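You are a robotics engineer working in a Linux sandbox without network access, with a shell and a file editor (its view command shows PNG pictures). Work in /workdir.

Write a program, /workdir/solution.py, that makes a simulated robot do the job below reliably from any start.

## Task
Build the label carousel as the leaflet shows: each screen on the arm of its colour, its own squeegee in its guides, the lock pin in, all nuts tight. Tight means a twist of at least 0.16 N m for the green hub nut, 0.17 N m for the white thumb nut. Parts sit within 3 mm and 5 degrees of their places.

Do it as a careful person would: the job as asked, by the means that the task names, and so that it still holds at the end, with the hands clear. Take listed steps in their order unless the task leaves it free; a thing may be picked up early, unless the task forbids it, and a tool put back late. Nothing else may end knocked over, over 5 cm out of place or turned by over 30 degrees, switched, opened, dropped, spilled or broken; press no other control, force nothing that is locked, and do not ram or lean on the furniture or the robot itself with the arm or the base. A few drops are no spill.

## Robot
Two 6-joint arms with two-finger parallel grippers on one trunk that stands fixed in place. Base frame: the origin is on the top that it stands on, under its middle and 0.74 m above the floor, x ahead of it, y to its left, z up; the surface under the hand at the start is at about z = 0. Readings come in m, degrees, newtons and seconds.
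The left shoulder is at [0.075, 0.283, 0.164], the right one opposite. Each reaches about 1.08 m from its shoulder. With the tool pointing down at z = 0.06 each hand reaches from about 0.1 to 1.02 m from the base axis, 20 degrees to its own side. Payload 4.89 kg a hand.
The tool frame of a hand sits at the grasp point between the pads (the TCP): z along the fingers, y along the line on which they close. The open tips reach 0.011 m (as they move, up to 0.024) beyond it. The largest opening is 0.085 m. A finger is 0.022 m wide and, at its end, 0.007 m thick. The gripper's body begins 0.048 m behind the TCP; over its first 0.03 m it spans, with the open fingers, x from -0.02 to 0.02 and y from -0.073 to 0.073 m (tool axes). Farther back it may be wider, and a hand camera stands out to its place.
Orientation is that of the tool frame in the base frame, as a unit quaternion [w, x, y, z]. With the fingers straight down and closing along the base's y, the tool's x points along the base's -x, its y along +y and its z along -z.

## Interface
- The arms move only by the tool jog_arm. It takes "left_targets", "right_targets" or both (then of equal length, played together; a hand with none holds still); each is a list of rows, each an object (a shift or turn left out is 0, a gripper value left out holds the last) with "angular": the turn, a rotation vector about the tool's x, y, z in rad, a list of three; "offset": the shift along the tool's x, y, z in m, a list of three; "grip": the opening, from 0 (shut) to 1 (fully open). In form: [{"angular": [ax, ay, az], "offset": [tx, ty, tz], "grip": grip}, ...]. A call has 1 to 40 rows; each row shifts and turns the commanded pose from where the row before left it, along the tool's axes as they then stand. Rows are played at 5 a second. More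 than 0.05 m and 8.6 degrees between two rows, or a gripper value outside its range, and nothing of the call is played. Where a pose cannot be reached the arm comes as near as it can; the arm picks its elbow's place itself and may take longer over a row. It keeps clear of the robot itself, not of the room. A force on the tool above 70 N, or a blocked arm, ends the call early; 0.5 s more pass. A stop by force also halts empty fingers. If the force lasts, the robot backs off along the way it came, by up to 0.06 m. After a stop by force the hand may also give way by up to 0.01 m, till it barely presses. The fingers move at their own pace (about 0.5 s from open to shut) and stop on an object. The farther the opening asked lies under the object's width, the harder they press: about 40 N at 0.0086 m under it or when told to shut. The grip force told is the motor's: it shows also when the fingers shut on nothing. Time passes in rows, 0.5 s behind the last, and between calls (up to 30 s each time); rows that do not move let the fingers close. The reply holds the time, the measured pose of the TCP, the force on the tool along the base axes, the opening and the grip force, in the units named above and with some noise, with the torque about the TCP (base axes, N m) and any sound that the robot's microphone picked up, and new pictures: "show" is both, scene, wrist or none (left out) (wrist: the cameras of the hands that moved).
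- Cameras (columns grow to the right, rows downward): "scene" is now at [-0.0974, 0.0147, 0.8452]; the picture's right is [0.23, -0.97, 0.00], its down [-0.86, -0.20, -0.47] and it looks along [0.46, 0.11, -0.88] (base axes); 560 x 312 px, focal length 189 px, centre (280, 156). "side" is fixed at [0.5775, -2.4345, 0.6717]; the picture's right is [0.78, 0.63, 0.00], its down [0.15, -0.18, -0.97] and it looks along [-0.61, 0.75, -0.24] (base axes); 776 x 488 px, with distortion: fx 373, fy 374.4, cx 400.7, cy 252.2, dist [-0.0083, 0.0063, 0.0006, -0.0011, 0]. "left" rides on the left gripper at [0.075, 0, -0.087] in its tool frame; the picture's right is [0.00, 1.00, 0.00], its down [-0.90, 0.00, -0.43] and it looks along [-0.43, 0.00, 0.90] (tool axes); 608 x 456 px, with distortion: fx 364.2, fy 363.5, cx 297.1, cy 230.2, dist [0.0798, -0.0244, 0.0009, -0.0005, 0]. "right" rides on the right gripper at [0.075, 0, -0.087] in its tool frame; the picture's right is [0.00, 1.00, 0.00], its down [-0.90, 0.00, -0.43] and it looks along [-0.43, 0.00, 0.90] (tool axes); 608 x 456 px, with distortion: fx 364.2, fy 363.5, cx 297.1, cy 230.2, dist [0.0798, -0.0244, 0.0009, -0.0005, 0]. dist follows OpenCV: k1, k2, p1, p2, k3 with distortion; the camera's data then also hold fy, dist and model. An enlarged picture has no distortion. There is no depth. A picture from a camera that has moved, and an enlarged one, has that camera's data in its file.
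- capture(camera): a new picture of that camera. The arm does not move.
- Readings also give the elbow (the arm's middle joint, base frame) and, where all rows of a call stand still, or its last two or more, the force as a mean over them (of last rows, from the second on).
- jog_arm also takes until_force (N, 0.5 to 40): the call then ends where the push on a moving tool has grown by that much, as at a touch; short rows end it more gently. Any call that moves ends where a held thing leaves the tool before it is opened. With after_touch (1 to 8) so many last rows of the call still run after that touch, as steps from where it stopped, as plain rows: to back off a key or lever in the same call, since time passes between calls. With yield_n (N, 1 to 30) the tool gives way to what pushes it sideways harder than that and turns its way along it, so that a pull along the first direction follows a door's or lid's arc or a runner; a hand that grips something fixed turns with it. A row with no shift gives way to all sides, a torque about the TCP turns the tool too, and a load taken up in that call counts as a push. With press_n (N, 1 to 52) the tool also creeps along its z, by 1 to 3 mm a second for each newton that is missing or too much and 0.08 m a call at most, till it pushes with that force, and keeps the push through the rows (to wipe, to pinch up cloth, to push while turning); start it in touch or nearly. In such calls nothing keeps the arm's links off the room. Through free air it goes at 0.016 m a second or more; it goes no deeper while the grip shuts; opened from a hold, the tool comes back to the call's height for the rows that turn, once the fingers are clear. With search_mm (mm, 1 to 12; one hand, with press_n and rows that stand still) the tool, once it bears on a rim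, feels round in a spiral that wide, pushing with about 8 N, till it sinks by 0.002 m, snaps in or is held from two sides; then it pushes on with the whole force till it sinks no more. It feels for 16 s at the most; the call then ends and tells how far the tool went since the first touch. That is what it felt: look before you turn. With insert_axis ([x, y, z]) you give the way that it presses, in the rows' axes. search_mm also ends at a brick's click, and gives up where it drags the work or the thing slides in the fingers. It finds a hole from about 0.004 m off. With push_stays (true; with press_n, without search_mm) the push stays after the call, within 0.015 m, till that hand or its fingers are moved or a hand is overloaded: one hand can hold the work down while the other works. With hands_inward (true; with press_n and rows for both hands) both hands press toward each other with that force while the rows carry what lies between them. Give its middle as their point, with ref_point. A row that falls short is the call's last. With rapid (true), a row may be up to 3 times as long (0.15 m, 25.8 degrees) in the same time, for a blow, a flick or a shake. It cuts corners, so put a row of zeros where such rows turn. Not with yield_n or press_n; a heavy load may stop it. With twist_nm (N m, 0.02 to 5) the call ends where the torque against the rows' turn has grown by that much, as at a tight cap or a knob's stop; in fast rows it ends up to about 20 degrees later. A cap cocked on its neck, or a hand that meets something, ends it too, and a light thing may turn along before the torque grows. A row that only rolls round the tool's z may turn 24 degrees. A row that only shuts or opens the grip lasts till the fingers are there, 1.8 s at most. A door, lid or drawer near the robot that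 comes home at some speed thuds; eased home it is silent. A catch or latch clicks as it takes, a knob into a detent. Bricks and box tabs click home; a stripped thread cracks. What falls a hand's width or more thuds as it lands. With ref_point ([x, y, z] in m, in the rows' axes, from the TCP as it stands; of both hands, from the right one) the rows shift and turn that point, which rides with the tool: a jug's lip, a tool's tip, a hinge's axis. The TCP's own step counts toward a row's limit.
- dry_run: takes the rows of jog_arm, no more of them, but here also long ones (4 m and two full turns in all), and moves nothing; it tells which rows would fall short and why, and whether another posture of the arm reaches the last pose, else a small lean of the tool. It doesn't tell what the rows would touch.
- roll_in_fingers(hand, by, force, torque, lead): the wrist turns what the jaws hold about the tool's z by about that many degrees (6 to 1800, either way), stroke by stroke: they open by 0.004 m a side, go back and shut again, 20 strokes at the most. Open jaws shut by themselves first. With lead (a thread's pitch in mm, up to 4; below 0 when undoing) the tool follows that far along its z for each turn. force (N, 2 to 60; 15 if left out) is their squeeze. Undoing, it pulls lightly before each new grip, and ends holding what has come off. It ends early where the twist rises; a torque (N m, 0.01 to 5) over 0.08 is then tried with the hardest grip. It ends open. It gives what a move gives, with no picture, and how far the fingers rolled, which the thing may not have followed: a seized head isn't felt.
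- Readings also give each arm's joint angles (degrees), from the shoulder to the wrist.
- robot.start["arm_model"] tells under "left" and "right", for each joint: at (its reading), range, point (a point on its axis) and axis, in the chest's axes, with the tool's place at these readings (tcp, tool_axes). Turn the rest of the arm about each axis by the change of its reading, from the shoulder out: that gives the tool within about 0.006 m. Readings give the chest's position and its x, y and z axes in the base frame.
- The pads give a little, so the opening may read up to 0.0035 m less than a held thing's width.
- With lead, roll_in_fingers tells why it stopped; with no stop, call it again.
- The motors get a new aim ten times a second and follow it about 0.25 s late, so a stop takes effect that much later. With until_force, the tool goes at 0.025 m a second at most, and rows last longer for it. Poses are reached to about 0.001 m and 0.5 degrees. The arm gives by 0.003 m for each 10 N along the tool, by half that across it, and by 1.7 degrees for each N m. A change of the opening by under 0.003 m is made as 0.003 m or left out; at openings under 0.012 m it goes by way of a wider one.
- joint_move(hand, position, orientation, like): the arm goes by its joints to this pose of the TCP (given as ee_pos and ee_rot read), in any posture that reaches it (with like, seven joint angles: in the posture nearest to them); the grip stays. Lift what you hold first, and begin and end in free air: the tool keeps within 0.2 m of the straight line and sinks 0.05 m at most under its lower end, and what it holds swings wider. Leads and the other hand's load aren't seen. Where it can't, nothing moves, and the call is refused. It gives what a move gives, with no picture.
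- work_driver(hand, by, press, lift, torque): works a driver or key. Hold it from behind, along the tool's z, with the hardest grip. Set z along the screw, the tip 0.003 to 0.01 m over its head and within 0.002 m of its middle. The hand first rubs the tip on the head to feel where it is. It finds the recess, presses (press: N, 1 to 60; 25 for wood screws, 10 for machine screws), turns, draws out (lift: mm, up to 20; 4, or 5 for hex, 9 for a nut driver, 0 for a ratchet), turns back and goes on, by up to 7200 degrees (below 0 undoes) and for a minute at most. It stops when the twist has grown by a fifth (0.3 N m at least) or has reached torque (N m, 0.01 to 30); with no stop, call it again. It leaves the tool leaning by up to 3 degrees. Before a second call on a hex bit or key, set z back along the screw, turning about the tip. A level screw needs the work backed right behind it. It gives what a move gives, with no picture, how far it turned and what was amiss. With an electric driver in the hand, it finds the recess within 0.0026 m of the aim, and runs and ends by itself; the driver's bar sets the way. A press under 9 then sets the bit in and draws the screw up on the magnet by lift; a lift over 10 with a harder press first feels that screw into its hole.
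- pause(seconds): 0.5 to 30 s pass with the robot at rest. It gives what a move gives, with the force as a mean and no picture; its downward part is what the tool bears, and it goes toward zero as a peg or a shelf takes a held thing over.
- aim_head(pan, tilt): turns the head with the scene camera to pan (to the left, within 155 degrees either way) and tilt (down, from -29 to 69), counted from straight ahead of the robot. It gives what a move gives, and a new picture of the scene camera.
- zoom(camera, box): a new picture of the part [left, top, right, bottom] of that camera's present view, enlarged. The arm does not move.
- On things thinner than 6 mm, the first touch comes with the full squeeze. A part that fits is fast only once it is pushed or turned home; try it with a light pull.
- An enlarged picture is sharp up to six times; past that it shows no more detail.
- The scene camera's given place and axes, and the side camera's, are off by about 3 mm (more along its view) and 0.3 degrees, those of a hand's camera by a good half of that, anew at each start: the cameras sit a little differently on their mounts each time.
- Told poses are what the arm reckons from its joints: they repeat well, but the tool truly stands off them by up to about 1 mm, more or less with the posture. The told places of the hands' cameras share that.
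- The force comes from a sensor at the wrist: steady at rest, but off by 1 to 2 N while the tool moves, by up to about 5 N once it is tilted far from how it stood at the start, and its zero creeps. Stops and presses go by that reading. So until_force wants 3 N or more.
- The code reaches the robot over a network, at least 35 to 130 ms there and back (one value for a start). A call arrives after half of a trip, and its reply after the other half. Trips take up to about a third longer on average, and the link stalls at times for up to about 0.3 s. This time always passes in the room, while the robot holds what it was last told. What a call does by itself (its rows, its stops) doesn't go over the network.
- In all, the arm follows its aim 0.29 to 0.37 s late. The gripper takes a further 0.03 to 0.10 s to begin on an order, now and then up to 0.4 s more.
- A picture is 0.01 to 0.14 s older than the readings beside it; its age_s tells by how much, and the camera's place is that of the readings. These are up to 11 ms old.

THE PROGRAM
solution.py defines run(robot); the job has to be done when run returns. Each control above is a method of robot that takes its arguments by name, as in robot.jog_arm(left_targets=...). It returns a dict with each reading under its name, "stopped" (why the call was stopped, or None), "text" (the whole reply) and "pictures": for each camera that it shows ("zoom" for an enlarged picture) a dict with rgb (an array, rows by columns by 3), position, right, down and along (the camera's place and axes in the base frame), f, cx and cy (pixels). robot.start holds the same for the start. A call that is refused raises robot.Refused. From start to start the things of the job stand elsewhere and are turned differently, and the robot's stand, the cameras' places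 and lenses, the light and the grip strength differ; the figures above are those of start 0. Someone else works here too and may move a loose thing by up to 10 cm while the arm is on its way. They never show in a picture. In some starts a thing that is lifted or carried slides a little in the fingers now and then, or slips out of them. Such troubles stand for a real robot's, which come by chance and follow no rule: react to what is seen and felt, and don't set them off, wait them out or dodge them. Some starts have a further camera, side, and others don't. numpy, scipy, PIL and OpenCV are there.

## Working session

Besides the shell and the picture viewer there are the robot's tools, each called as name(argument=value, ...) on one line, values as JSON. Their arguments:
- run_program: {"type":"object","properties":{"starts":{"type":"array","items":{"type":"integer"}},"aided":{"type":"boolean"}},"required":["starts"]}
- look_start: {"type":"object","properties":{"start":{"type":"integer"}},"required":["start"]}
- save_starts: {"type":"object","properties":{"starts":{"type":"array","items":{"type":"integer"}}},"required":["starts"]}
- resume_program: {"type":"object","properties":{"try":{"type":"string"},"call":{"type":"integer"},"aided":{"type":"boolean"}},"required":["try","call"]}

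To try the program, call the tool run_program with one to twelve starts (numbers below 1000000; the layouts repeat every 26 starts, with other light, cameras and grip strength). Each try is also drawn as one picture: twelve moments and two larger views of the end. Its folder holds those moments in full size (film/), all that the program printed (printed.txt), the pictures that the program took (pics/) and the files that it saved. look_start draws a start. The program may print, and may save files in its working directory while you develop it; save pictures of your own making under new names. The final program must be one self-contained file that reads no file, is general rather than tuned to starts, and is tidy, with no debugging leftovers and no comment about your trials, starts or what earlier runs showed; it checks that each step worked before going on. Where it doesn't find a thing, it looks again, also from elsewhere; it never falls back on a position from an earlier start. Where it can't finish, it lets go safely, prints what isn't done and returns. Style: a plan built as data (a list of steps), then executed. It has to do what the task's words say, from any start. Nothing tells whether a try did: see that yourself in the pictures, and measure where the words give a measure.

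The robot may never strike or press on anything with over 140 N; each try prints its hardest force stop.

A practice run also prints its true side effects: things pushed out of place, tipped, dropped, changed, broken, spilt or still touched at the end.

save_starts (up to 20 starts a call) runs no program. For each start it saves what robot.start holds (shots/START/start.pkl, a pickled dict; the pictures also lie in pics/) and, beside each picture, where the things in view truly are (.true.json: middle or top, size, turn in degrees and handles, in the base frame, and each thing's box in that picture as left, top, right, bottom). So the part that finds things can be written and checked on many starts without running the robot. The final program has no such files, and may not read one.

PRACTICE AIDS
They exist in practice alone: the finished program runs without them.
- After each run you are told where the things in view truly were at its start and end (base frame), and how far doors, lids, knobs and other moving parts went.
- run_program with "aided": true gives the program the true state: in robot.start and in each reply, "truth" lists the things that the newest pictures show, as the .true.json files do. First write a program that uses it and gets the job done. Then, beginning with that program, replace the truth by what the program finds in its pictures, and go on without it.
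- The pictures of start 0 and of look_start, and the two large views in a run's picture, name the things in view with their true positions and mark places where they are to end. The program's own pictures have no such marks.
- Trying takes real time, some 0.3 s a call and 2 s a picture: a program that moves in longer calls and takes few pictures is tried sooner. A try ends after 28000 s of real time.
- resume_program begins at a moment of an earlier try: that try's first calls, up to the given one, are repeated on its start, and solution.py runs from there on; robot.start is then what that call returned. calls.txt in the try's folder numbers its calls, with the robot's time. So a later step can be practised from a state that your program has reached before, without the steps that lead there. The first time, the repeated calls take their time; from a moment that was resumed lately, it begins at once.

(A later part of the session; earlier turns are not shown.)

```bash
cd /workdir && cat src/20_arm.py src/30_vision.py src/35_find.py
```

```text
# ---------------------------------------------------------------- the arms' geometry

UPPER_ARM, FOREARM, SHOULDER_SIDE, WRIST_SIDE, WRIST_OUT, TOOL = 0.425, 0.392, 0.138, 0.134, 0.1, 0.242
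FULL_OPENING = 0.085
LINK_RADII = np.array([0.06, 0.052, 0.058, 0.042, 0.042, 0.042, 0.04])
LINK_BALLS = [(link, t) for link, count in enumerate((5, 15, 5, 15, 6, 6, 7)) for t in np.linspace(0, 1, count)]
ROBOT_FRAME = Shape([disc(60, side * 420, radius, 0, top) for side in (-1, 1) for radius, top in ((76, 30), (62, 232))]
                    + [box(-200, 72, -30, 30, 0, 95), disc(15, 0, 45, 0, 60),
                       box(-230, -105, -40, 40, 0, 900), box(-190, -50, -70, 70, 770, 910)])  # feet, mast, head
POINTING_DOWN = turn("y", np.pi)
CAMERA = shift(0.075, 0, -0.087) @ turn("y", -25.5 * DEG) @ turn("z", np.pi / 2)  # in the tool's frame


def tip_reach(opening):
    """How far the finger tips reach beyond the TCP; they swing forward as they shut."""
    return np.sqrt(0.0575 ** 2 - (opening / 2 - 0.0055) ** 2) - 0.0333


def finger_shape(opening):
    """The fingers as they block the hand camera's view, in the tool's frame."""
    w, tip = opening / 2 / MM, tip_reach(opening) / MM
    return Shape([box(-x, x, side * (w + y0), side * (w + y1), tip - z0, tip - z1) for side in (-1, 1)
                  for x, y0, y1, z0, z1 in ((12.2, -1.2, 8.5, 39, -1.2), (9, 7, 15, 45, 5), (16, -1, 35, 60, 38))])


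def hand_balls(opening):
    """Rows of centre, radius and wanted clearance that cover the hand, in the tool's frame."""
    w, tip = opening / 2 / MM, tip_reach(opening) / MM
    half = [(x, w + 3.5, tip - z, 3.7, 0.6) for x in (-7.5, -2.5, 2.5, 7.5) for z in (4, 9, 15, 21, 27, 33)]
    half += [(x, w + y, tip, 0, 0.6) for x in (-11, 0, 11) for y in (0, 7)]
    half += [(x, w + 10, tip - z, 3.8, 1) for x in (-4, 4) for z in range(10, 41, 6)]
    half += [(x, w + y, tip - 49, 9, 3) for x in (-6, 6) for y in (7, 16, 25)]
    half += [(x, w + 25 + t * (36 - w), tip - 49 - t * (tip + 30), 13, 4) for x in (-7, 7) for t in (0.3, 0.65, 1)]
    half += [(0, 20, -68, 22, 4), (0, 30, -88, 22, 4), (-43, 8, -91, 17, 4), (-43, 8, -110, 17, 4)]
    rows = half + [(x, -y, z, r, c) for x, y, z, r, c in half]
    rows += [(0, 0, -118, 42, 4), (0, 0, -145, 40, 4), (52, 0, -115, 10, 4), (82, 0, -99, 24, 4)]
    return np.array(rows) * MM


def load_balls(shape, pose):
    """The same for a thing that is held at the given pose in the tool's frame."""
    points = [rim(s, s.centre[2] + sign * s.half[2], 15 * MM)[0][::2 if s.round else 1]
              for s in shape.bodies if s.half.max() > 5 * MM for sign in (-1, 1)]
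    points = apply(pose, np.vstack(points))
    points = points[::len(points) // 120 + 1]
    return np.c_[points, np.tile([0, -0.5 * MM], (len(points), 1))]


def segment_distances(points, ends):
    """Distances (poses, points, segments) from points (poses, points, 3) to (poses, segments, 2, 3)."""
    start, way = ends[:, None, :, 0], (ends[:, :, 1] - ends[:, :, 0])[:, None]
    offset = points[:, :, None] - start
    t = np.clip((offset * way).sum(-1) / (way * way).sum(-1), 0, 1)
    return norm(offset - t[..., None] * way)


class Chain:
    """Kinematics of one arm, elbow up and wrist outward.  The right arm mirrors the left."""

    def __init__(self, model, chest):
        foot = np.add(model["point"][0], chest)
        self.mirror = np.array([1.0, np.sign(foot[1]), 1.0])
        self.foot = foot * self.mirror
        self.low, self.high = np.delete(model["range"], 2, axis=0).T * DEG + [[4 * DEG], [-4 * DEG]]
        self.low[[2, 4]] = 14 * DEG, 20 * DEG  # keep away from the stretched elbow and wrist
        self.high[4] = 160 * DEG

    @staticmethod
    def _plane(heading):
        c, s, zero = np.cos(heading), np.sin(heading), np.zeros_like(heading)
        return np.stack([c, s, zero], -1), np.stack([-s, c, zero], -1)

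    def forward(self, joints):
        """The links' end points (n, 7, 2, 3) and the tool's poses (n, 4, 4)."""
        q = np.atleast_2d(joints).T[..., None]
        out, side = self._plane(-q[0, :, 0])
        upper, fore, pitch = (np.sin(a) * out + np.cos(a) * UP for a in (q[1], q[1] + q[2], q[1] + q[2] - q[3]))
        ahead = np.cross(side, pitch)
        shoulder = self.foot - SHOULDER_SIDE * side
        elbow = shoulder + UPPER_ARM * upper
        bend = elbow + 0.131 * side
        wrist = bend + FOREARM * fore
        knuckle = wrist - 0.127 * side
        centre = knuckle + WRIST_OUT * ahead
        z = -np.sin(q[4]) * pitch - np.cos(q[4]) * side
        x = -np.cos(q[5]) * ahead + np.sin(q[5]) * np.cross(z, ahead)
        links = np.stack([self.foot - 0.04 * side, shoulder - 0.02 * side, shoulder, elbow,
                          elbow - 0.015 * side, bend - 0.01 * side, bend, wrist, wrist + 0.02 * side, knuckle,
                          knuckle - 0.015 * ahead, centre, centre - 0.02 * z, centre + 0.09 * z], 1)
        tools = np.tile(np.eye(4), (len(z), 1, 1))
        x, z = x * self.mirror, z * self.mirror
        tools[:, :3] = np.stack([x, np.cross(z, x), z, centre * self.mirror + TOOL * z], -1)
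        return (links * self.mirror).reshape(-1, 7, 2, 3), tools

    def solve(self, tools):
        """Joint angles (n, 6) for tool poses; not a number where there are none."""
        tools = np.reshape(tools, (-1, 4, 4))
        x, z = tools[:, :3, 0] * self.mirror, tools[:, :3, 2] * self.mirror
        centre = tools[:, :3, 3] * self.mirror - TOOL * z - self.foot
        with np.errstate(invalid="ignore"):
            heading = np.arctan2(centre[:, 1], centre[:, 0]) + np.arcsin(WRIST_SIDE / norm(centre[:, :2]))
            out, side = self._plane(heading)
            pitch = np.arctan2(-(z * out).sum(1), -z[:, 2])
            ahead = np.cos(pitch)[:, None] * out - np.sin(pitch)[:, None] * UP
            wrist = centre - WRIST_OUT * ahead
            r, h = (wrist * out).sum(1), wrist[:, 2]
            elbow = np.arccos((r * r + h * h - UPPER_ARM ** 2 - FOREARM ** 2) / (2 * UPPER_ARM * FOREARM))
            lift = np.arctan2(r, h) - np.arctan2(FOREARM * np.sin(elbow), UPPER_ARM + FOREARM * np.cos(elbow))
            swing = np.arccos(-(z * side).sum(1))
        roll = np.arctan2((np.cross(ahead, x) * z).sum(1), -(ahead * x).sum(1))
        return np.c_[-wrap(heading), lift, elbow, lift + elbow - pitch, swing, roll]

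    def allows(self, joints):
        """Which postures lie within the joints' ranges, with the wrist well ahead of the foot."""
        q = np.atleast_2d(joints)
        ahead = (UPPER_ARM * np.sin(q[:, 1]) + FOREARM * np.sin(q[:, 1] + q[:, 2])
                 + WRIST_OUT * np.cos(q[:, 1] + q[:, 2] - q[:, 3]))
        return ((q >= self.low) & (q <= self.high)).all(1) & (ahead > 0.06)


# ---------------------------------------------------------------- clearance and paths

PLENTY = 0.04  # clearance beyond which nothing is measured
LINK_CLEARANCE = 8 * MM


class Space:
    """Where one arm can go, with a given hand, among (shape, pose) obstacles and the other arm."""

    def __init__(self, chain, hand, obstacles, other_arm):
        self.chain, self.hand, self.other_arm = chain, hand, other_arm
        self.obstacles = [(shape, inverse(pose), apply(pose, shape.middle), apply(pose, shape.corners)[:, 2].max())
                          for shape, pose in obstacles]
        self.link, self.along = (np.array(column) for column in zip(*LINK_BALLS))
        self.radii = np.r_[LINK_RADII[self.link] + LINK_CLEARANCE, hand[:, 3] + hand[:, 4]]

    def clearance(self, joints, berth=0.0):
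        """Clearance to spare in each posture; the hand keeps a further berth from everything."""
        joints = np.atleast_2d(joints)
        spare = np.full(len(joints), -1.0)
        allowed = np.flatnonzero(self.chain.allows(joints))
        for first in range(0, len(allowed), 100):
            batch = allowed[first:first + 100]
            spare[batch] = self._clearance(joints[batch], berth)
        return spare

    def _clearance(self, joints, berth):
        links, tools = self.chain.forward(joints)
        t = self.along[:, None]
        points = np.concatenate([links[:, self.link, 0] * (1 - t) + links[:, self.link, 1] * t,
                                 self.hand[:, :3] @ tools[:, :3, :3].transpose(0, 2, 1) + tools[:, None, :3, 3]], 1)
        link = np.r_[self.link, np.full(len(self.hand), 7)]
        radii = self.radii + berth * (link == 7)
        spare = np.full(points.shape[:2], PLENTY)
        lowest = points[..., 2] - radii - PLENTY
        for shape, back, middle, top in self.obstacles:
            rows, columns = np.nonzero((lowest < top) & ((link > 1) | (shape is not ROBOT_FRAME)))
            near = norm(points[rows, columns] - middle) < shape.radius + radii[columns] + PLENTY
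            rows, columns = rows[near], columns[near]
            gaps = shape.distance(apply(back, points[rows, columns])) - radii[columns]
            spare[rows, columns] = np.minimum(spare[rows, columns], gaps)
        ends, thickness = self.other_arm
        for first, others, sizes in ((0, ends[None], thickness + LINK_CLEARANCE), (5, links[:, :2], LINK_RADII[:2]),
                                     (7, links[:, 3:4], LINK_RADII[3:4])):
            chosen = link >= first
            gaps = (segment_distances(points[:, chosen], others) - sizes).min(-1) - self.radii[chosen]
            spare[:, chosen] = np.minimum(spare[:, chosen], gaps - 6 * MM * (link[chosen] == 7))
        return spare.min(1)

    def line_clearance(self, starts, ends, count):
        """Least clearance along straight moves of the tool that do not turn it."""
        starts, ends = np.reshape(starts, (-1, 4, 4)), np.reshape(ends, (-1, 4, 4))
        first = self.chain.solve(starts)
        spare = self.clearance(first)
        for t in np.linspace(1, 0, count, endpoint=False):
            alive = spare > -PLENTY
            if alive.any():
                joints = self.chain.solve(starts[alive] * (1 - t) + ends[alive] * t)
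                smooth = np.abs(joints - first[alive]).max(1) < 70 * DEG
                spare[alive] = np.minimum(spare[alive], np.where(smooth, self.clearance(joints), -1))
        return spare

    def passable(self, a, b, berth):
        """Whether the joints can go straight from a to b."""
        count = int(np.abs((b - a) * [1, 1, 1, 0.6, 0.6, 0.3]).max() / (1.5 * DEG)) + 2
        between = np.linspace(a, b, count)
        return all((self.clearance(part, berth) > 0).all() for part in (between[2::5], between))

    def path(self, start, goal, berth=10 * MM):
        """Postures that lead from start to goal by straight moves of the joints, or None."""
        if self.passable(start, goal, berth):
            return [start, goal]
        random = np.random.default_rng(0)
        trees = [[(start, None)], [(goal, None)]]
        low = np.maximum(np.minimum(start, goal) - 50 * DEG, self.chain.low)
        high = np.minimum(np.maximum(start, goal) + 50 * DEG, self.chain.high)
        for attempt in range(400):
            here, there = trees[attempt % 2], trees[1 - attempt % 2]
            aim = random.uniform(low, high)
            if not self._grow(here, aim, berth, 1):
                continue
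            if self._grow(there, here[-1][0], berth, 20) and np.allclose(there[-1][0], here[-1][0]):
                return self._shorten(self._branch(trees[0])[::-1] + self._branch(trees[1])[1:], berth)
        return None

    def _grow(self, tree, aim, berth, strides):
        """Extend a search tree from its nearest node toward aim; tell whether it grew."""
        node, size = int(np.argmin([norm(q - aim) for q, _ in tree])), len(tree)
        for _ in range(strides):
            q = tree[node][0]
            further = q + (aim - q) * min(1.0, 30 * DEG / max(norm(aim - q), 1e-9))
            if not self.passable(q, further, berth):
                break
            tree.append((further, node))
            node = len(tree) - 1
            if np.allclose(further, aim):
                break
        return len(tree) > size

    @staticmethod
    def _branch(tree):
        postures, node = [], len(tree) - 1
        while node is not None:
            posture, node = tree[node]
            postures.append(posture)
        return postures

    def _shorten(self, postures, berth):
        kept, i = [postures[0]], 0
        while i < len(postures) - 1:
            i = next(j for j in range(len(postures) - 1, i, -1)
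                     if j == i + 1 or self.passable(postures[i], postures[j], berth))
            kept.append(postures[i])
        return kept


# ---------------------------------------------------------------- measuring by edges

class View:
    """A picture without distortion and the pose of the camera that took it."""

    def __init__(self, picture, mount=np.eye(4)):
        self.rgb, self.f = picture["rgb"], picture["f"]
        self.centre = np.array([picture["cx"], picture["cy"]], float)
        self.size = np.array(self.rgb.shape[1::-1])
        self.told = shift(*picture["position"])
        axes = np.c_[picture["right"], picture["down"], picture["along"]]
        self.told[:3, :3] = Rotation.from_matrix(axes).as_matrix()
        self.pose = self.told @ mount
        self.tone = cv2.GaussianBlur(np.sqrt(self.rgb.astype(np.float32) / 255 + 0.02), (0, 0), 0.8)
        self.blockers = []

    @property
    def eye(self):
        return self.pose[:3, 3]

    def project(self, points):
        """Pixels and depths of points."""
        local = apply(inverse(self.pose), points)
        depth = np.maximum(local[..., 2], 1e-3)
        return local[..., :2] / depth[..., None] * self.f + self.centre, depth

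    def sample(self, image, pixels):
        pixels = pixels.astype(np.float32)
        return cv2.remap(image, pixels[..., 0], pixels[..., 1], cv2.INTER_LINEAR,
                         borderMode=cv2.BORDER_REPLICATE)

    def sees(self, points, others=(), border=4):
        """Which points are in the picture and hidden by none of the (shape, pose) others."""
        pixels, _ = self.project(points)
        seen = ((pixels > border) & (pixels < self.size - 1 - border)).all(-1)
        for shape, pose in (*self.blockers, *others):
            if seen.any():
                back = inverse(pose)
                seen[seen] = ~shape.hides(apply(back, self.eye), apply(back, points[seen]))
        return seen


Matches = namedtuple("Matches", "points normals gaps weights trust numbers pixel")


def match_edges(view, shape, pose, reach, others=()):
    """Look across each visible edge of the shape, up to reach, for the edge in the picture.

    Each match says how far (gaps) a model point is from the found edge, along a normal.
    """
    rows = shape.edges(apply(inverse(pose), view.eye))
    points, tangents = apply(pose, rows[:, :3]), rows[:, 3:6] @ pose[:3, :3].T
    rays = unit(points - view.eye)
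    normals = np.cross(rays, tangents)
    keep = (norm(normals) > 0.25) & view.sees(points, others)
    if keep.sum() < 8:
        return None
    rows, points, normals, rays = rows[keep], points[keep], unit(normals[keep]), rays[keep]
    pixel = float(np.median(view.project(points)[1])) / view.f
    step = max(0.5 * pixel, reach / 25)
    count = int(np.ceil(max(reach, 2 * pixel) / step))
    across = np.arange(-count - 2, count + 3) * step
    along = np.cross(normals, rays) * max(pixel, 0.25 * MM)
    profile = sum(view.sample(view.tone, view.project(
        (points + k * along)[:, None] + across[:, None] * normals[:, None])[0]) for k in (-1, 0, 1)) / 3
    slope = norm(profile[:, 2:] - profile[:, :-2]) * pixel / (2 * step)
    left, middle, right = slope[:, :-2], slope[:, 1:-1], slope[:, 2:]
    places = across[2:-2]
    merit = np.where((middle >= left) & (middle > right), np.sqrt(middle), 0)
    best = (merit * np.exp(-(places / (count * step)) ** 2)).argmax(1)
    left, middle, right, merit = (a[np.arange(len(best)), best] for a in (left, middle, right, merit))
    bend = np.minimum(left - 2 * middle + right, -1e-9)
    gaps = places[best] + step * np.clip(0.5 * (left - right) / bend, -0.5, 0.5)
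    weights = np.clip((merit ** 2 - 0.004) / 0.016, 0, 1)
    return Matches(points, normals, gaps, weights, rows[:, 6], rows[:, 7].astype(int), pixel)


def inliers(matches, width):
    """Robust weights: one for a match that fits, zero beyond the width."""
    width = max(width, 1.5 * matches.pixel)
    return matches.weights * np.clip(1 - (matches.gaps / width) ** 2, 0, 1) ** 2


def leverage(matches, frame):
    """How the gaps close under a small twist of the given frame."""
    arms = np.cross(matches.points - frame[:3, 3], matches.normals)
    return np.c_[matches.normals @ frame[:3, :3], arms @ frame[:3, :3]]


Fit = namedtuple("Fit", "pose score count")
STANDING = np.array([10 * MM, 10 * MM, 0.3 * MM, 0.15 * DEG, 0.15 * DEG, 15 * DEG])  # how far a pose may be off


def narrowing(reach):
    """Search widths for the rounds of a fit."""
    return np.geomspace(reach, 0.5 * MM, 8)


def add_evidence(normal, matches, jacobian, reach):
    """Add a picture's matches to the normal equations, kept as one wide matrix."""
    weights = inliers(matches, 1.5 * reach) * matches.trust / max(0.7 * MM, 2 * matches.pixel) ** 2
    normal += (jacobian * weights[:, None]).T @ np.c_[jacobian, matches.gaps]


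def agreement(views, shape, pose, others=()):
    """The share of the shape's visible edges that the pictures confirm, and how many those are."""
    found = [m for m in (match_edges(view, shape, pose, MM, others) for view in views) if m]
    confirmed = sum(inliers(m, max(0.8 * MM, 2 * m.pixel)) @ m.trust for m in found)
    return Fit(pose, confirmed / sum(m.trust.sum() for m in found) if found else 0.0, confirmed)


def fit(views, shape, pose, reach, spread=STANDING, frame=None, others=()):
    """Move a shape until its edges meet those in the pictures; it may twist by about spread in the frame."""
    frame = shift(*apply(pose, shape.middle)) if frame is None else frame
    within, moved = inverse(frame) @ pose, np.zeros(6)
    for width in narrowing(reach):
        normal = np.c_[np.diag(spread ** -2), -moved * spread ** -2]
        for view in views:
            matches = match_edges(view, shape, frame @ twist(moved) @ within, width, others)
            if matches:
                add_evidence(normal, matches, leverage(matches, frame @ twist(moved)), width)
        moved += np.linalg.solve(normal[:, :6], normal[:, 6])
    return agreement(views, shape, frame @ twist(moved) @ within, others)


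def calibrate(views, shape, pose):
    """From views of one standing thing, find how the camera truly sits on its mount."""
    spread, moved = np.r_[[2 * MM] * 3, [0.25 * DEG] * 3, STANDING], np.zeros(12)
    for width in np.repeat(narrowing(3 * MM), 2):
        normal = np.c_[np.diag(spread ** -2), -moved * spread ** -2]
        frame = pose @ twist(moved[6:])
        for view in views:
            view.pose = view.told @ twist(moved[:6])
            matches = match_edges(view, shape, frame, width)
            if matches:
                add_evidence(normal, matches, np.c_[-leverage(matches, view.pose), leverage(matches, frame)], width)
        moved += np.linalg.solve(normal[:, :12], normal[:, 12])
    return twist(moved[:6]), agreement(views, shape, pose @ twist(moved[6:]))


# ---------------------------------------------------------------- finding things

def edge_field(view, corner, size, cell, level):
    """The picture laid on a level plane, as edge directions (doubled angles) of about unit strength."""
    plane = np.array([[cell, 0, corner[0]], [0, cell, corner[1]], [0, 0, level], [0, 0, 1]])
    lens = np.array([[view.f, 0, view.centre[0]], [0, view.f, view.centre[1]], [0, 0, 1]])
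    warp = lens @ (inverse(view.pose) @ plane)[:3]
    pixel = (view.eye[2] - level) / view.f
    tone = cv2.GaussianBlur(view.tone, (0, 0), max(0.3, 0.5 * cell / pixel))
    laid = cv2.warpPerspective(tone, warp, size, flags=cv2.INTER_LINEAR | cv2.WARP_INVERSE_MAP,
                               borderValue=(np.nan,) * 3)
    slope = np.nan_to_num(cv2.Sobel(laid, -1, 1, 0, scale=1 / 8) + 1j * cv2.Sobel(laid, -1, 0, 1, scale=1 / 8))
    return ((slope ** 2).sum(-1) / ((np.abs(slope) ** 2).sum(-1) + 0.02 ** 2)).astype(np.complex64)


def candidates(view, shape, rest, low, high, count):
    """Level frames between low and high under which the resting shape's outline shows best."""
    rows = shape.edges(apply(inverse(rest.pose), 50 * UP))
    points, tangents = apply(rest.pose, rows[:, :3]), rows[:, 3:6] @ rest.pose[:3, :3].T
    keep = np.abs(points[:, 2] - rest.level) < 7.5 * MM
    middle = complex(*apply(rest.pose, shape.middle)[:2])
    places = points[keep, :2] @ [1, 1j] - middle
    normals = -(tangents[keep, :2] @ [1, 1j]) ** 2 * np.sqrt(rows[keep, 6])
    extent = np.abs(places).max()
    cell = np.clip(extent / 16, 0.9 * MM, 2.6 * MM)
    corner = low - extent
    size = [fft.next_fast_len(int(length / cell) + 2) for length in high - low + 2 * extent]
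    spectrum = fft.fft2(edge_field(view, corner, size, cell, rest.level))
    turns = int(2 * np.pi * extent / (1.7 * cell) / rest.symmetry) if rest.symmetry else 1
    peaks = []
    for yaw in np.arange(turns) * 2 * np.pi / turns / max(rest.symmetry, 1):
        turned = places * np.exp(1j * yaw) / cell
        template = np.zeros(size[::-1], np.complex64)
        np.add.at(template, (np.rint(turned.imag).astype(int), np.rint(turned.real).astype(int)),
                  normals * np.exp(2j * yaw) / np.abs(normals).sum())
        scores = np.ascontiguousarray(fft.ifft2(spectrum * fft.fft2(template).conj()).real)
        ys, xs = np.nonzero((scores > 0.2) & (scores == cv2.dilate(scores, np.ones((7, 7)))))
        peaks += [(scores[y, x], complex(*corner) + complex(x, y) * cell, yaw) for y, x in zip(ys, xs)]
    best = []
    for _, place, yaw in sorted(peaks, key=lambda peak: -peak[0]):
        inside = low[0] <= place.real <= high[0] and low[1] <= place.imag <= high[1]
        if inside and all(abs(place - other) > 0.5 * extent or abs(wrap(yaw - turned)) > 40 * DEG
                          for other, turned in best):
            best.append((place, yaw))
            if len(best) == count:
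                break
    return [flat(place.real, place.imag, yaw) @ shift(-middle.real, -middle.imag) for place, yaw in best]


def colours_seen(view, shape, pose, others=()):
    """Each colour that the shape should show, with the logarithms of what the picture has there."""
    grid = np.array(list(itertools.product(np.linspace(-0.9, 0.9, 11), np.linspace(-0.9, 0.9, 11), [1])))
    samples = {}
    for number, solid in enumerate(shape.solids):
        if solid.colour:
            points = solid.centre + solid.half * (grid[norm(grid[:, :2]) < 0.92] if solid.round else grid)
            for later in shape.solids[number + 1:]:
                gap = np.abs(points - later.centre)[:, :2] / (later.half[:2] + 0.4 * MM)
                points = points[(norm(gap) if later.round else gap.max(1)) > 1]
            points = apply(pose, points)
            points = points[view.sees(points, others)]
            if len(points) > 3:
                samples.setdefault(solid.colour, []).append(view.sample(view.rgb, view.project(points[None])[0])[0])
    return {colour: np.log(np.median(np.vstack(found), 0) + 8.0) for colour, found in samples.items()}


# For each colour: log(red / green), log(blue / green) and log(brightness), then how far each may be off.
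PALETTE = {"white": (0.02, -0.1, 5.2, 0.15, 0.18, 0.5), "metal": (0.02, -0.16, 4.6, 0.15, 0.2, 0.6),
           "slate": (-0.03, -0.04, 4.3, 0.15, 0.22, 0.6), "black": (0.03, -0.1, 3.65, 0.17, 0.22, 0.5),
           "yellow": (0.19, -1.3, 4.55, 0.16, 0.7, 0.5), "red": (0.95, -0.2, 4.1, 0.4, 0.25, 0.5),
           "blue": (-0.37, 0.42, 4.25, 0.25, 0.27, 0.5), "green": (-0.55, -0.5, 4.1, 0.3, 0.3, 0.5),
           "orange": (0.53, -0.8, 4.3, 0.2, 0.5, 0.5), "wood": (0.2, -0.42, 4.7, 0.15, 0.22, 0.5),
           "brass": (0.22, -0.95, 4.3, 0.2, 0.65, 1.0), "dark": (0.2, -0.5, 3.2, 0.6, 0.9, 1.1)}


def colour_error(view, shape, pose, others=()):
    """How unlike the shape's colours the picture is, whatever the light; up to 1 is a match."""
    seen = colours_seen(view, shape, pose, others)
    if shape.solids[0].colour not in seen:
        return np.inf
    red, green, blue = np.array(list(seen.values())).T
    expected = np.array([PALETTE[colour] for colour in seen])
    errors = np.c_[red - green, blue - green, (red + green + blue) / 3] - expected[:, :3]
    errors[:, 2] -= np.average(errors[:, 2], weights=expected[:, 5] ** -2)
    return float(np.abs(errors / expected[:, 3:]).max())
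```

```bash
cd /workdir && cat src/40_hands.py src/50_scene.py src/60_ways.py
```

```text
# ---------------------------------------------------------------- driving an arm

STRIDE, SWING = 0.04, 7.5 * DEG  # the most that the tool moves and turns in a row


def line(start, goal, stride=STRIDE):
    """Poses, a row apart, on the straight way from start to goal."""
    way, rotation = goal[:3, 3] - start[:3, 3], untwist(inverse(start) @ goal)[3:]
    count = int(max(norm(way) / stride, norm(rotation) / (SWING * min(1.0, stride / (10 * MM))))) + 1
    return [shift(*t * way) @ start @ twist(np.r_[0, 0, 0, t * rotation]) for t in np.arange(1, count + 1) / count]


class Arm:
    """One arm with its hand and its camera."""

    def __init__(self, robot, side):
        self.robot, self.side = robot, side
        self.chain = Chain(robot.start["arm_model"][side], robot.start["chest position"])
        self.blank = View(robot.start["pictures"][side])
        self.mount = None  # the camera's true pose in its told one, once that is measured
        self.load, self.load_pose = None, None  # the part in the hand, and its pose in the tool's frame
        self._read(robot.start)

    def _read(self, reply):
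        w, x, y, z = reply[f"{self.side}_ee_rot"]
        self.pose = shift(*reply[f"{self.side}_ee_pos"])
        self.pose[:3, :3] = Rotation.from_quat([x, y, z, w]).as_matrix()
        self.joints = np.delete(reply[f"{self.side}_joint angles"], 2) * DEG
        self.opening = min(reply[f"{self.side}_opening"], FULL_OPENING)
        self.force, self.moment = (np.array(reply[f"{self.side}_{name}"]) for name in ("ft_force", "moment"))
        return reply

    def jog(self, rows, **options):
        """Play rows; tell why they were stopped, if they were."""
        for first in range(0, len(rows), 40):
            reply = self._read(self.robot.jog_arm(**{f"{self.side}_targets": rows[first:first + 40]}, **options))
            if reply["stopped"]:
                return reply["stopped"]
        return None

    def follow(self, poses, **options):
        """Move through poses and come to rest."""
        steps = [untwist(inverse(a) @ b).tolist() for a, b in zip([self.pose, *poses], poses)]
        return self.jog([{"offset": s[:3], "angular": s[3:]} for s in steps] + [{}, {}], **options)

    def reach(self, poses):
        """Follow poses through free air, and make sure of having arrived."""
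        stopped = self.follow(poses)
        miss = untwist(inverse(self.pose) @ poses[-1])
        if stopped or norm(miss[:3]) > 6 * MM or norm(miss[3:]) > 3 * DEG:
            raise Trouble(f"the {self.side} arm did not get where it was sent ({stopped or 'out of reach'})")

    def glide(self, goal, stride=STRIDE):
        self.reach(line(self.pose, goal, stride))

    def settle(self, goal, stride=15 * MM):
        """Glide to a pose and make up for what is left over."""
        self.glide(goal, stride)
        if norm(self.pose[:3, 3] - goal[:3, 3]) > 0.45 * MM:
            self.glide(goal)

    def feel(self, goal, stride, force):
        """Go toward a pose until something pushes back; tell whether it did."""
        return self.follow(line(self.pose, goal, stride), until_force=force) is not None

    def grip(self, opening):
        self.jog([{"grip": float(np.clip(opening / FULL_OPENING, 0, 1))}])

    def rest(self, seconds=0.5):
        self._read(self.robot.pause(seconds=seconds))

    def roll(self, angle, **options):
        return self._read(self.robot.roll_in_fingers(hand=self.side, by=angle, **options))

    def sweep(self, postures):
        """Tool poses, a row apart, along straight moves of the joints; they pause at each corner."""
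        poses = []
        for a, b in zip(postures, postures[1:]):
            tools = self.chain.forward(np.linspace(a, b, 400))[1]
            shifts, turns = (norm(np.diff(part, axis=0).reshape(399, -1)) for part in (tools[:, :3, 3], tools[:, :3, :3]))
            progress = np.cumsum(np.maximum(shifts / STRIDE, turns / np.sqrt(2) / SWING))
            marks = np.linspace(0, progress[-1], int(progress[-1]) + 2)[1:-1]
            poses += [*tools[np.searchsorted(progress, marks)], tools[-1], tools[-1]]
        return poses

    def foresee(self, pose):
        """A view without a picture, as the camera would have it with the tool at this pose."""
        view = copy(self.blank)
        view.pose, view.blockers = pose @ CAMERA, [(finger_shape(self.opening), pose)]
        if self.load:
            view.blockers.append((self.load.shape, pose @ self.load_pose))
        return view

    def look(self, points=None):
        """A picture from the hand's camera: all of it, or enlarged round the given points."""
        size = self.blank.size
        low, high = np.zeros(2), size
        if points is not None:
            pixels = self.foresee(self.pose).project(points)[0]
            low, high = np.clip(pixels.min(0) - 12, 0, size), np.clip(pixels.max(0) + 12, 0, size)
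            span = size * max(((high - low) / size).max(), 1 / 5)
            low = np.clip((low + high - span) / 2, 0, size - span)
            high = low + span
        reply = self.robot.zoom(camera=self.side, box=[int(edge) for edge in (*low, *high)])
        view = View(reply["pictures"]["zoom"], np.eye(4) if self.mount is None else self.mount)
        view.blockers = [(finger_shape(self.opening), self.pose)]
        return view


# ---------------------------------------------------------------- the work place: moving in it, searching it

BERTH = 10 * MM
PARKING = {"left": np.array([80, -3, 24, 21, 90, 0]) * DEG, "right": np.array([-20, -5, 80, 75, 90, -20]) * DEG}


@dataclass(eq=False)
class Part:
    name: str
    pose: np.ndarray
    rest: Rest = None  # how it lies, while it is loose
    step: tuple = None  # the step that has put it on the carousel

    @property
    def shape(self):
        return KINDS[self.name].shape

    @property
    def middle(self):
        return apply(self.pose, self.shape.middle)


def aimed(point, distance, heading, lean):
    """The tool's pose in which its camera looks at a point."""
    tool = flat(0, 0, heading) @ POINTING_DOWN @ turn("y", lean)
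    return shift(*point - apply(tool @ CAMERA, distance * UP)) @ tool


def around(point, radius):
    """The corners of a flat box round a point."""
    return point + radius * np.array(list(itertools.product((-1, 1), (-1, 1), (-0.3, 0.3))))


def overlap(one, another):
    """Whether two parts would be in each other."""
    return any((a.shape.distance(apply(inverse(a.pose) @ b.pose, b.shape.centres)) < 2 * MM).any()
               for a, b in ((one, another), (another, one)))


class Scene:
    """What is known of the work place, and the two arms in it."""

    def __init__(self, robot, wanted):
        self.arms = [Arm(robot, "right"), Arm(robot, "left")]
        self.wanted, self.parts, self.room = wanted, [], None

    # ---- getting about

    def surroundings(self):
        """The large things, whose places are known only roughly."""
        room = [] if self.room is None else [(WALLS, self.room)] + [(LEAFLET, self.room @ at) for at in LEAFLETS]
        return [(ROBOT_FRAME, np.eye(4))] + room

    def things(self, *without):
        """The fixtures and the parts that are in no hand."""
        without += tuple(arm.load for arm in self.arms)
        fixtures = [] if self.room is None else [(shape, self.room) for shape in FIXTURES]
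        return fixtures + [(part.shape, part.pose) for part in self.parts if part not in without]

    def other(self, arm):
        return self.arms[1 - self.arms.index(arm)]

    def space(self, arm, obstacles, opening=None):
        """The arm's space as things stand or, given an opening, with an empty hand and the other arm parked."""
        other = self.other(arm)
        links, tools = other.chain.forward(other.joints if opening is None else PARKING[other.side])
        ends = np.concatenate([links[0], apply(tools[0], [[[0, 0, -0.13], [0, 0, -0.04]]])])
        hand = hand_balls(arm.opening if opening is None else opening)
        if arm.load and opening is None:
            hand = np.vstack([hand, load_balls(arm.load.shape, arm.load_pose)])
        return Space(arm.chain, hand, self.surroundings() + obstacles, (ends, np.r_[LINK_RADII, 0.11]))

    @staticmethod
    def parked(arm):
        return np.abs(arm.joints - PARKING[arm.side]).max() < 5 * DEG

    def use(self, arm):
        """Get the other arm out of this one's way."""
        other = self.other(arm)
        if self.room is not None and not self.parked(other):
            self._travel(other, other.chain.forward(PARKING[other.side])[1][0])

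    def travel(self, arm, goal):
        self.use(arm)
        self._travel(arm, goal)

    def _travel(self, arm, goal):
        """Rise clear of things, cross to above the goal and come down to it."""
        near, far = (self.space(arm, self.things() + [(floor, np.eye(4))]) for floor in (TABLE, CLUTTER))
        risen, above = (self._clear_of(pose, near, far) for pose in (arm.pose, goal))
        postures = far.path(*arm.chain.solve([risen, above]), BERTH)
        if postures is None:
            raise Trouble(f"the {arm.side} arm finds no free way")
        arm.reach(line(arm.pose, risen) + [risen] + arm.sweep(postures) + line(above, goal, STRIDE / 2))

    @staticmethod
    def _clear_of(pose, near, far):
        """The nearest pose, straight from the given one, that keeps a berth from everything."""
        ways = [UP, -pose[:3, 2]] + [unit(np.array([x, y, z])) for z in (2, 0.5, -0.5)
                                     for x, y in itertools.product((-1, 0, 1), repeat=2) if x or y]
        least = max(-PLENTY, min(0.0, near.clearance(near.chain.solve(pose))[0]) - 0.5 * MM)
        for distance in np.arange(0, 0.2, 0.012):
            ends = np.array([shift(*distance * way) @ pose for way in ways])
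            ends = ends[far.clearance(far.chain.solve(ends), BERTH) > 0]
            clear = near.line_clearance([pose] * len(ends), ends, int(distance / (8 * MM)) + 1) > least
            if clear.any():
                return ends[clear.argmax()]
        raise Trouble("there is no room for the hand")

    # ---- getting to know the room and the cameras

    def find_room(self):
        """Find the squeegee rack, which tells where the bench's walls and fixtures are."""
        arm = self.arms[0]
        for x, y, heading in ((0.45, 0.0, 0), (0.45, 0.1, -70), (0.4, -0.1, 70), (0.35, 0.05, 0), (0.5, -0.1, 0)):
            self.travel(arm, flat(x, y, heading * DEG, 0.42) @ POINTING_DOWN @ turn("y", 15 * DEG))
            view = arm.look()
            for frame in candidates(view, RACK.shape, RACK.rests[0], np.array([0.2, -0.4]), np.array([0.8, 0.5]), 8):
                found = fit([view], RACK.shape, frame, 3 * MM)
                if found.score > 0.6 and colour_error(view, RACK.shape, found.pose) < 1.3:
                    self.room = flat(*found.pose[:2, 3], yaw_of(found.pose))
                    return
        raise Trouble("the squeegee rack is not to be seen")

    def calibrate(self, arm):
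        """Measure how the camera sits on the hand, by turning the hand over the rack."""
        space, views = self.space(arm, self.things(), FULL_OPENING), []
        self.use(arm)
        for y, z, heading in ((0, 0.26, -90), (0, 0.17, 0), (0.06, 0.26, 0), (0, 0.26, 90), (0, 0.17, 180),
                              (0, 0.17, -90), (0, 0.17, 90)):
            pose = self.room @ flat(0, y, heading * DEG, z) @ POINTING_DOWN
            if len(views) < 5 and space.clearance(arm.chain.solve(pose), BERTH)[0] > 0:
                self.travel(arm, pose)
                views.append(arm.look(apply(self.room, RACK.shape.corners)))
        mount, found = calibrate(views, RACK.shape, self.room)
        if len(views) < 3 or found.score < 0.6:
            raise Trouble(f"the {arm.side} camera cannot be checked on the rack")
        arm.mount = mount
        if not self.parts:
            self.room = flat(*found.pose[:2, 3], yaw_of(found.pose))
            self.parts = [Part(f"{solid.colour} squeegee", self.room @ shift(solid.centre[0], 0, 6 * MM),
                               KINDS[f"{solid.colour} squeegee"].rests[0]) for solid in RACK.shape.solids]

    # ---- finding the parts

    def missing(self):
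        return self.wanted - Counter(part.name for part in self.parts)

    def bench(self, spacing):
        """Points all over the bench where a part could lie."""
        x, y = (np.arange(low + spacing / 2, high, spacing) for low, high in BENCH)
        points = apply(self.room, list(itertools.product(x, y, [8 * MM])))
        free = [shape.distance(apply(inverse(pose), points)) > 0 for shape, pose in self.surroundings()]
        return points[np.all(free, axis=0)]

    def lookouts(self, cells, distance):
        """Poses from which a camera overlooks the bench, each with its arm and the cells that it sees."""
        poses = np.array([aimed(point, distance, heading * DEG, lean * DEG) for point in self.bench(0.14)
                          for heading in range(-135, 181, 45) for lean in (24, 4)])
        for arm in self.arms:
            space = self.space(arm, self.things() + [(CLUTTER, np.eye(4))], FULL_OPENING)
            postures = arm.chain.solve(poses)
            free = space.clearance(postures, BERTH) > 15 * MM
            for links, pose in zip(arm.chain.forward(postures[free])[0], poses[free]):
                camera = pose @ CAMERA
                local = apply(inverse(camera), cells)
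                across, down = np.abs(local[:, 0]) / local[:, 2], local[:, 1] / local[:, 2]
                seen = (across < 0.68) & (down > -0.5) & ((down < 0.06) | ((across < 0.2) & (down < 0.45)))
                for shape, at in self.surroundings():
                    seen[seen] = ~shape.hides(apply(inverse(at), camera[:3, 3]), apply(inverse(at), cells[seen]))
                sights = cells[seen] + np.linspace(0.2, 0.8, 6)[:, None, None] * (camera[:3, 3] - cells[seen])
                gaps = segment_distances(sights, np.concatenate([links[:4], space.other_arm[0]])[None])
                seen[seen] = gaps.min((0, 2)) > 0.075
                yield arm, pose, seen

    def search(self, near=None):
        """Look over the bench until all parts are found, from other places each time round."""
        cells = self.bench(0.03)
        for distance in (0.44, 0.3, 0.37):
            if not self.missing():
                return
            interest = np.ones(len(cells)) if near is None else 0.02 + np.exp(-(norm(cells - near) / 0.12) ** 2)
            arms, poses, seen = zip(*self.lookouts(cells, distance))
            busy = np.array([not self.parked(arm) for arm in arms])
            while self.missing() and (np.array(seen) @ interest).any():
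                best = int(np.argmax(np.array(seen) @ interest * np.where(busy, 1, 0.5)))
                arm, busy = arms[best], np.array([arm is arms[best] for arm in arms])
                interest[seen[best]] = 0
                self.travel(arm, poses[best])
                if arm.opening < FULL_OPENING - 5 * MM:
                    arm.grip(FULL_OPENING)
                self.inspect(arm, arm.look(), apply(self.room, [[*corner, 0] for corner in zip(*BENCH)])[:, :2])
        if self.missing():
            raise Trouble("not to be seen: " + ", ".join(self.missing()))

    def inspect(self, arm, view, area):
        """Look for the missing parts in a picture, and enlarge what looks like one to be sure."""
        guesses = []
        for name in self.missing():
            shape = KINDS[name].shape
            for rest in KINDS[name].rests:
                for frame in candidates(view, shape, rest, *area, 14):
                    if colour_error(view, shape, frame @ rest.pose) < 2:
                        found = fit([view], shape, frame @ rest.pose, 3 * MM)
                        error = colour_error(view, shape, found.pose)
                        if found.score > 0.45 and error < 1.6:
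                            guesses.append((found.score - 0.2 * error, Part(name, found.pose, rest)))
        for _, guess in sorted(guesses, key=lambda guess: -guess[0]):
            clashes = [part for part in self.parts if overlap(guess, part)]
            if guess.name in self.missing() and all(
                    not part.step and part.shape.radius < 0.7 * guess.shape.radius for part in clashes):
                close = arm.look(apply(guess.pose, guess.shape.corners))
                found = fit([close], guess.shape, guess.pose, 3 * MM, others=self.things(*clashes))
                if self.convincing(close, guess.shape, found):
                    guess.pose = found.pose
                    self.parts = [part for part in self.parts if part not in clashes] + [guess]

    @staticmethod
    def convincing(view, shape, found):
        return found.score > 0.62 and found.count > 15 and colour_error(view, shape, found.pose) < 1.15


# ---------------------------------------------------------------- choosing how to take and set down a part

ABOVE = 0.07  # the hand comes straight down on a part from this height, and leaves the same way
GAP = 5 * MM  # between an opened finger and the part

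Grasp = namedtuple("Grasp", "tool width cost")  # the tool's pose is in the part's frame
Way = namedtuple("Way", "cost arm part grasp start goal")  # start and goal are poses of the part


def turns(symmetry):
    """The turns about z that leave a thing looking the same."""
    count = symmetry or 24
    return [turn("z", 2 * np.pi * k / count) for k in range(count)]


def grasps(shape, rest):
    """The ways to put the pads on a resting part.  They close level, and the hand may lean across that."""
    for grip in rest.grips:
        width = grip.width * MM
        headings = range(0, 360, 15) if grip.heading is None else [grip.heading, grip.heading + 180][:2 if rest.symmetry == 1 else 1]
        for heading, lean in itertools.product(headings, sorted({*grip.leans, *(-lean for lean in grip.leans)})):
            side = 11 * MM if lean >= 0 else -11 * MM  # the lower corner of the tips
            corner = flat(grip.x * MM, grip.y * MM, heading * DEG, grip.floor * MM) @ shift(side * (1 - abs(lean) / 45))
            tool = inverse(rest.pose) @ corner @ POINTING_DOWN @ turn("y", lean * DEG) @ shift(side, 0, -tip_reach(width))
            balls = hand_balls(width + 2 * GAP)
            if (shape.distance(apply(tool, balls[:, :3])) > balls[:, 3] + balls[:, 4]).all():
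                yield Grasp(tool, width, grip.cost)


class Planner(Scene):
    """Chooses the arm and the grasp for a part, and a place to lay it down in between."""

    def costs(self, arm, tools, opening, obstacles):
        """How awkward it is to come down to each tool pose; infinite where the hand cannot."""
        costs = np.full(len(tools), np.inf)
        tops = shift(z=ABOVE) @ tools
        free = self.space(arm, obstacles + [(TABLE, np.eye(4))], opening).line_clearance(tools, tops, 4) > 0
        if free.any():
            postures, space = arm.chain.solve(tools[free]), self.space(arm, [], opening)
            room = np.minimum(space.clearance(postures), space.clearance(arm.chain.solve(tops[free])))
            margin = np.minimum(postures - arm.chain.low, arm.chain.high - postures).min(1)
            lean = np.arccos(np.clip(-tools[free, 2, 2], -1, 1))
            costs[free] = (np.clip(1 - room / 0.03, 0, 1) ** 2 + 0.5 * np.clip(1 - margin / (25 * DEG), 0, 1) ** 2
                           + (lean / (50 * DEG)) ** 2 + 0.03 * postures[:, 5] ** 2)
        return costs

    def table(self, arm, options, poses, obstacles):
        """Costs for each grasp (rows) of a part at each pose (columns)."""
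        costs = np.full((len(options), len(poses)), np.inf)
        for width in {grasp.width for grasp in options}:
            rows = [row for row, grasp in enumerate(options) if grasp.width == width]
            tools = np.array([pose @ options[row].tool for row in rows for pose in poses])
            costs[rows] = self.costs(arm, tools, width + 2 * GAP, obstacles).reshape(len(rows), -1)
        return costs

    def ways(self, part, goals, short=0.0, upright=False, ghosts=()):
        """For each arm and grasp, the best way to take a part and set it down, so short of one of the goals."""
        level, obstacles = part.pose @ inverse(part.rest.pose), self.things(part) + list(ghosts)
        starts = [level @ spin @ part.rest.pose for spin in turns(part.rest.symmetry)]
        options = [g for g in grasps(part.shape, part.rest) if not upright or g.tool[2, 2] < -0.999]
        found = []
        for arm in self.arms:
            taking = self.table(arm, options, starts, obstacles)
            possible = np.flatnonzero(np.isfinite(taking).any(1))
            setting = self.table(arm, [options[row] for row in possible], [raised(g, short) for g in goals], obstacles)
            for row, costs in zip(possible, setting):
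                cost = taking[row].min() + costs.min() + options[row].cost + 0.2 * self.parked(arm)
                if np.isfinite(cost):
                    found.append(Way(cost, arm, part, options[row], starts[taking[row].argmin()], goals[costs.argmin()]))
        return sorted(found, key=lambda way: way.cost)
```

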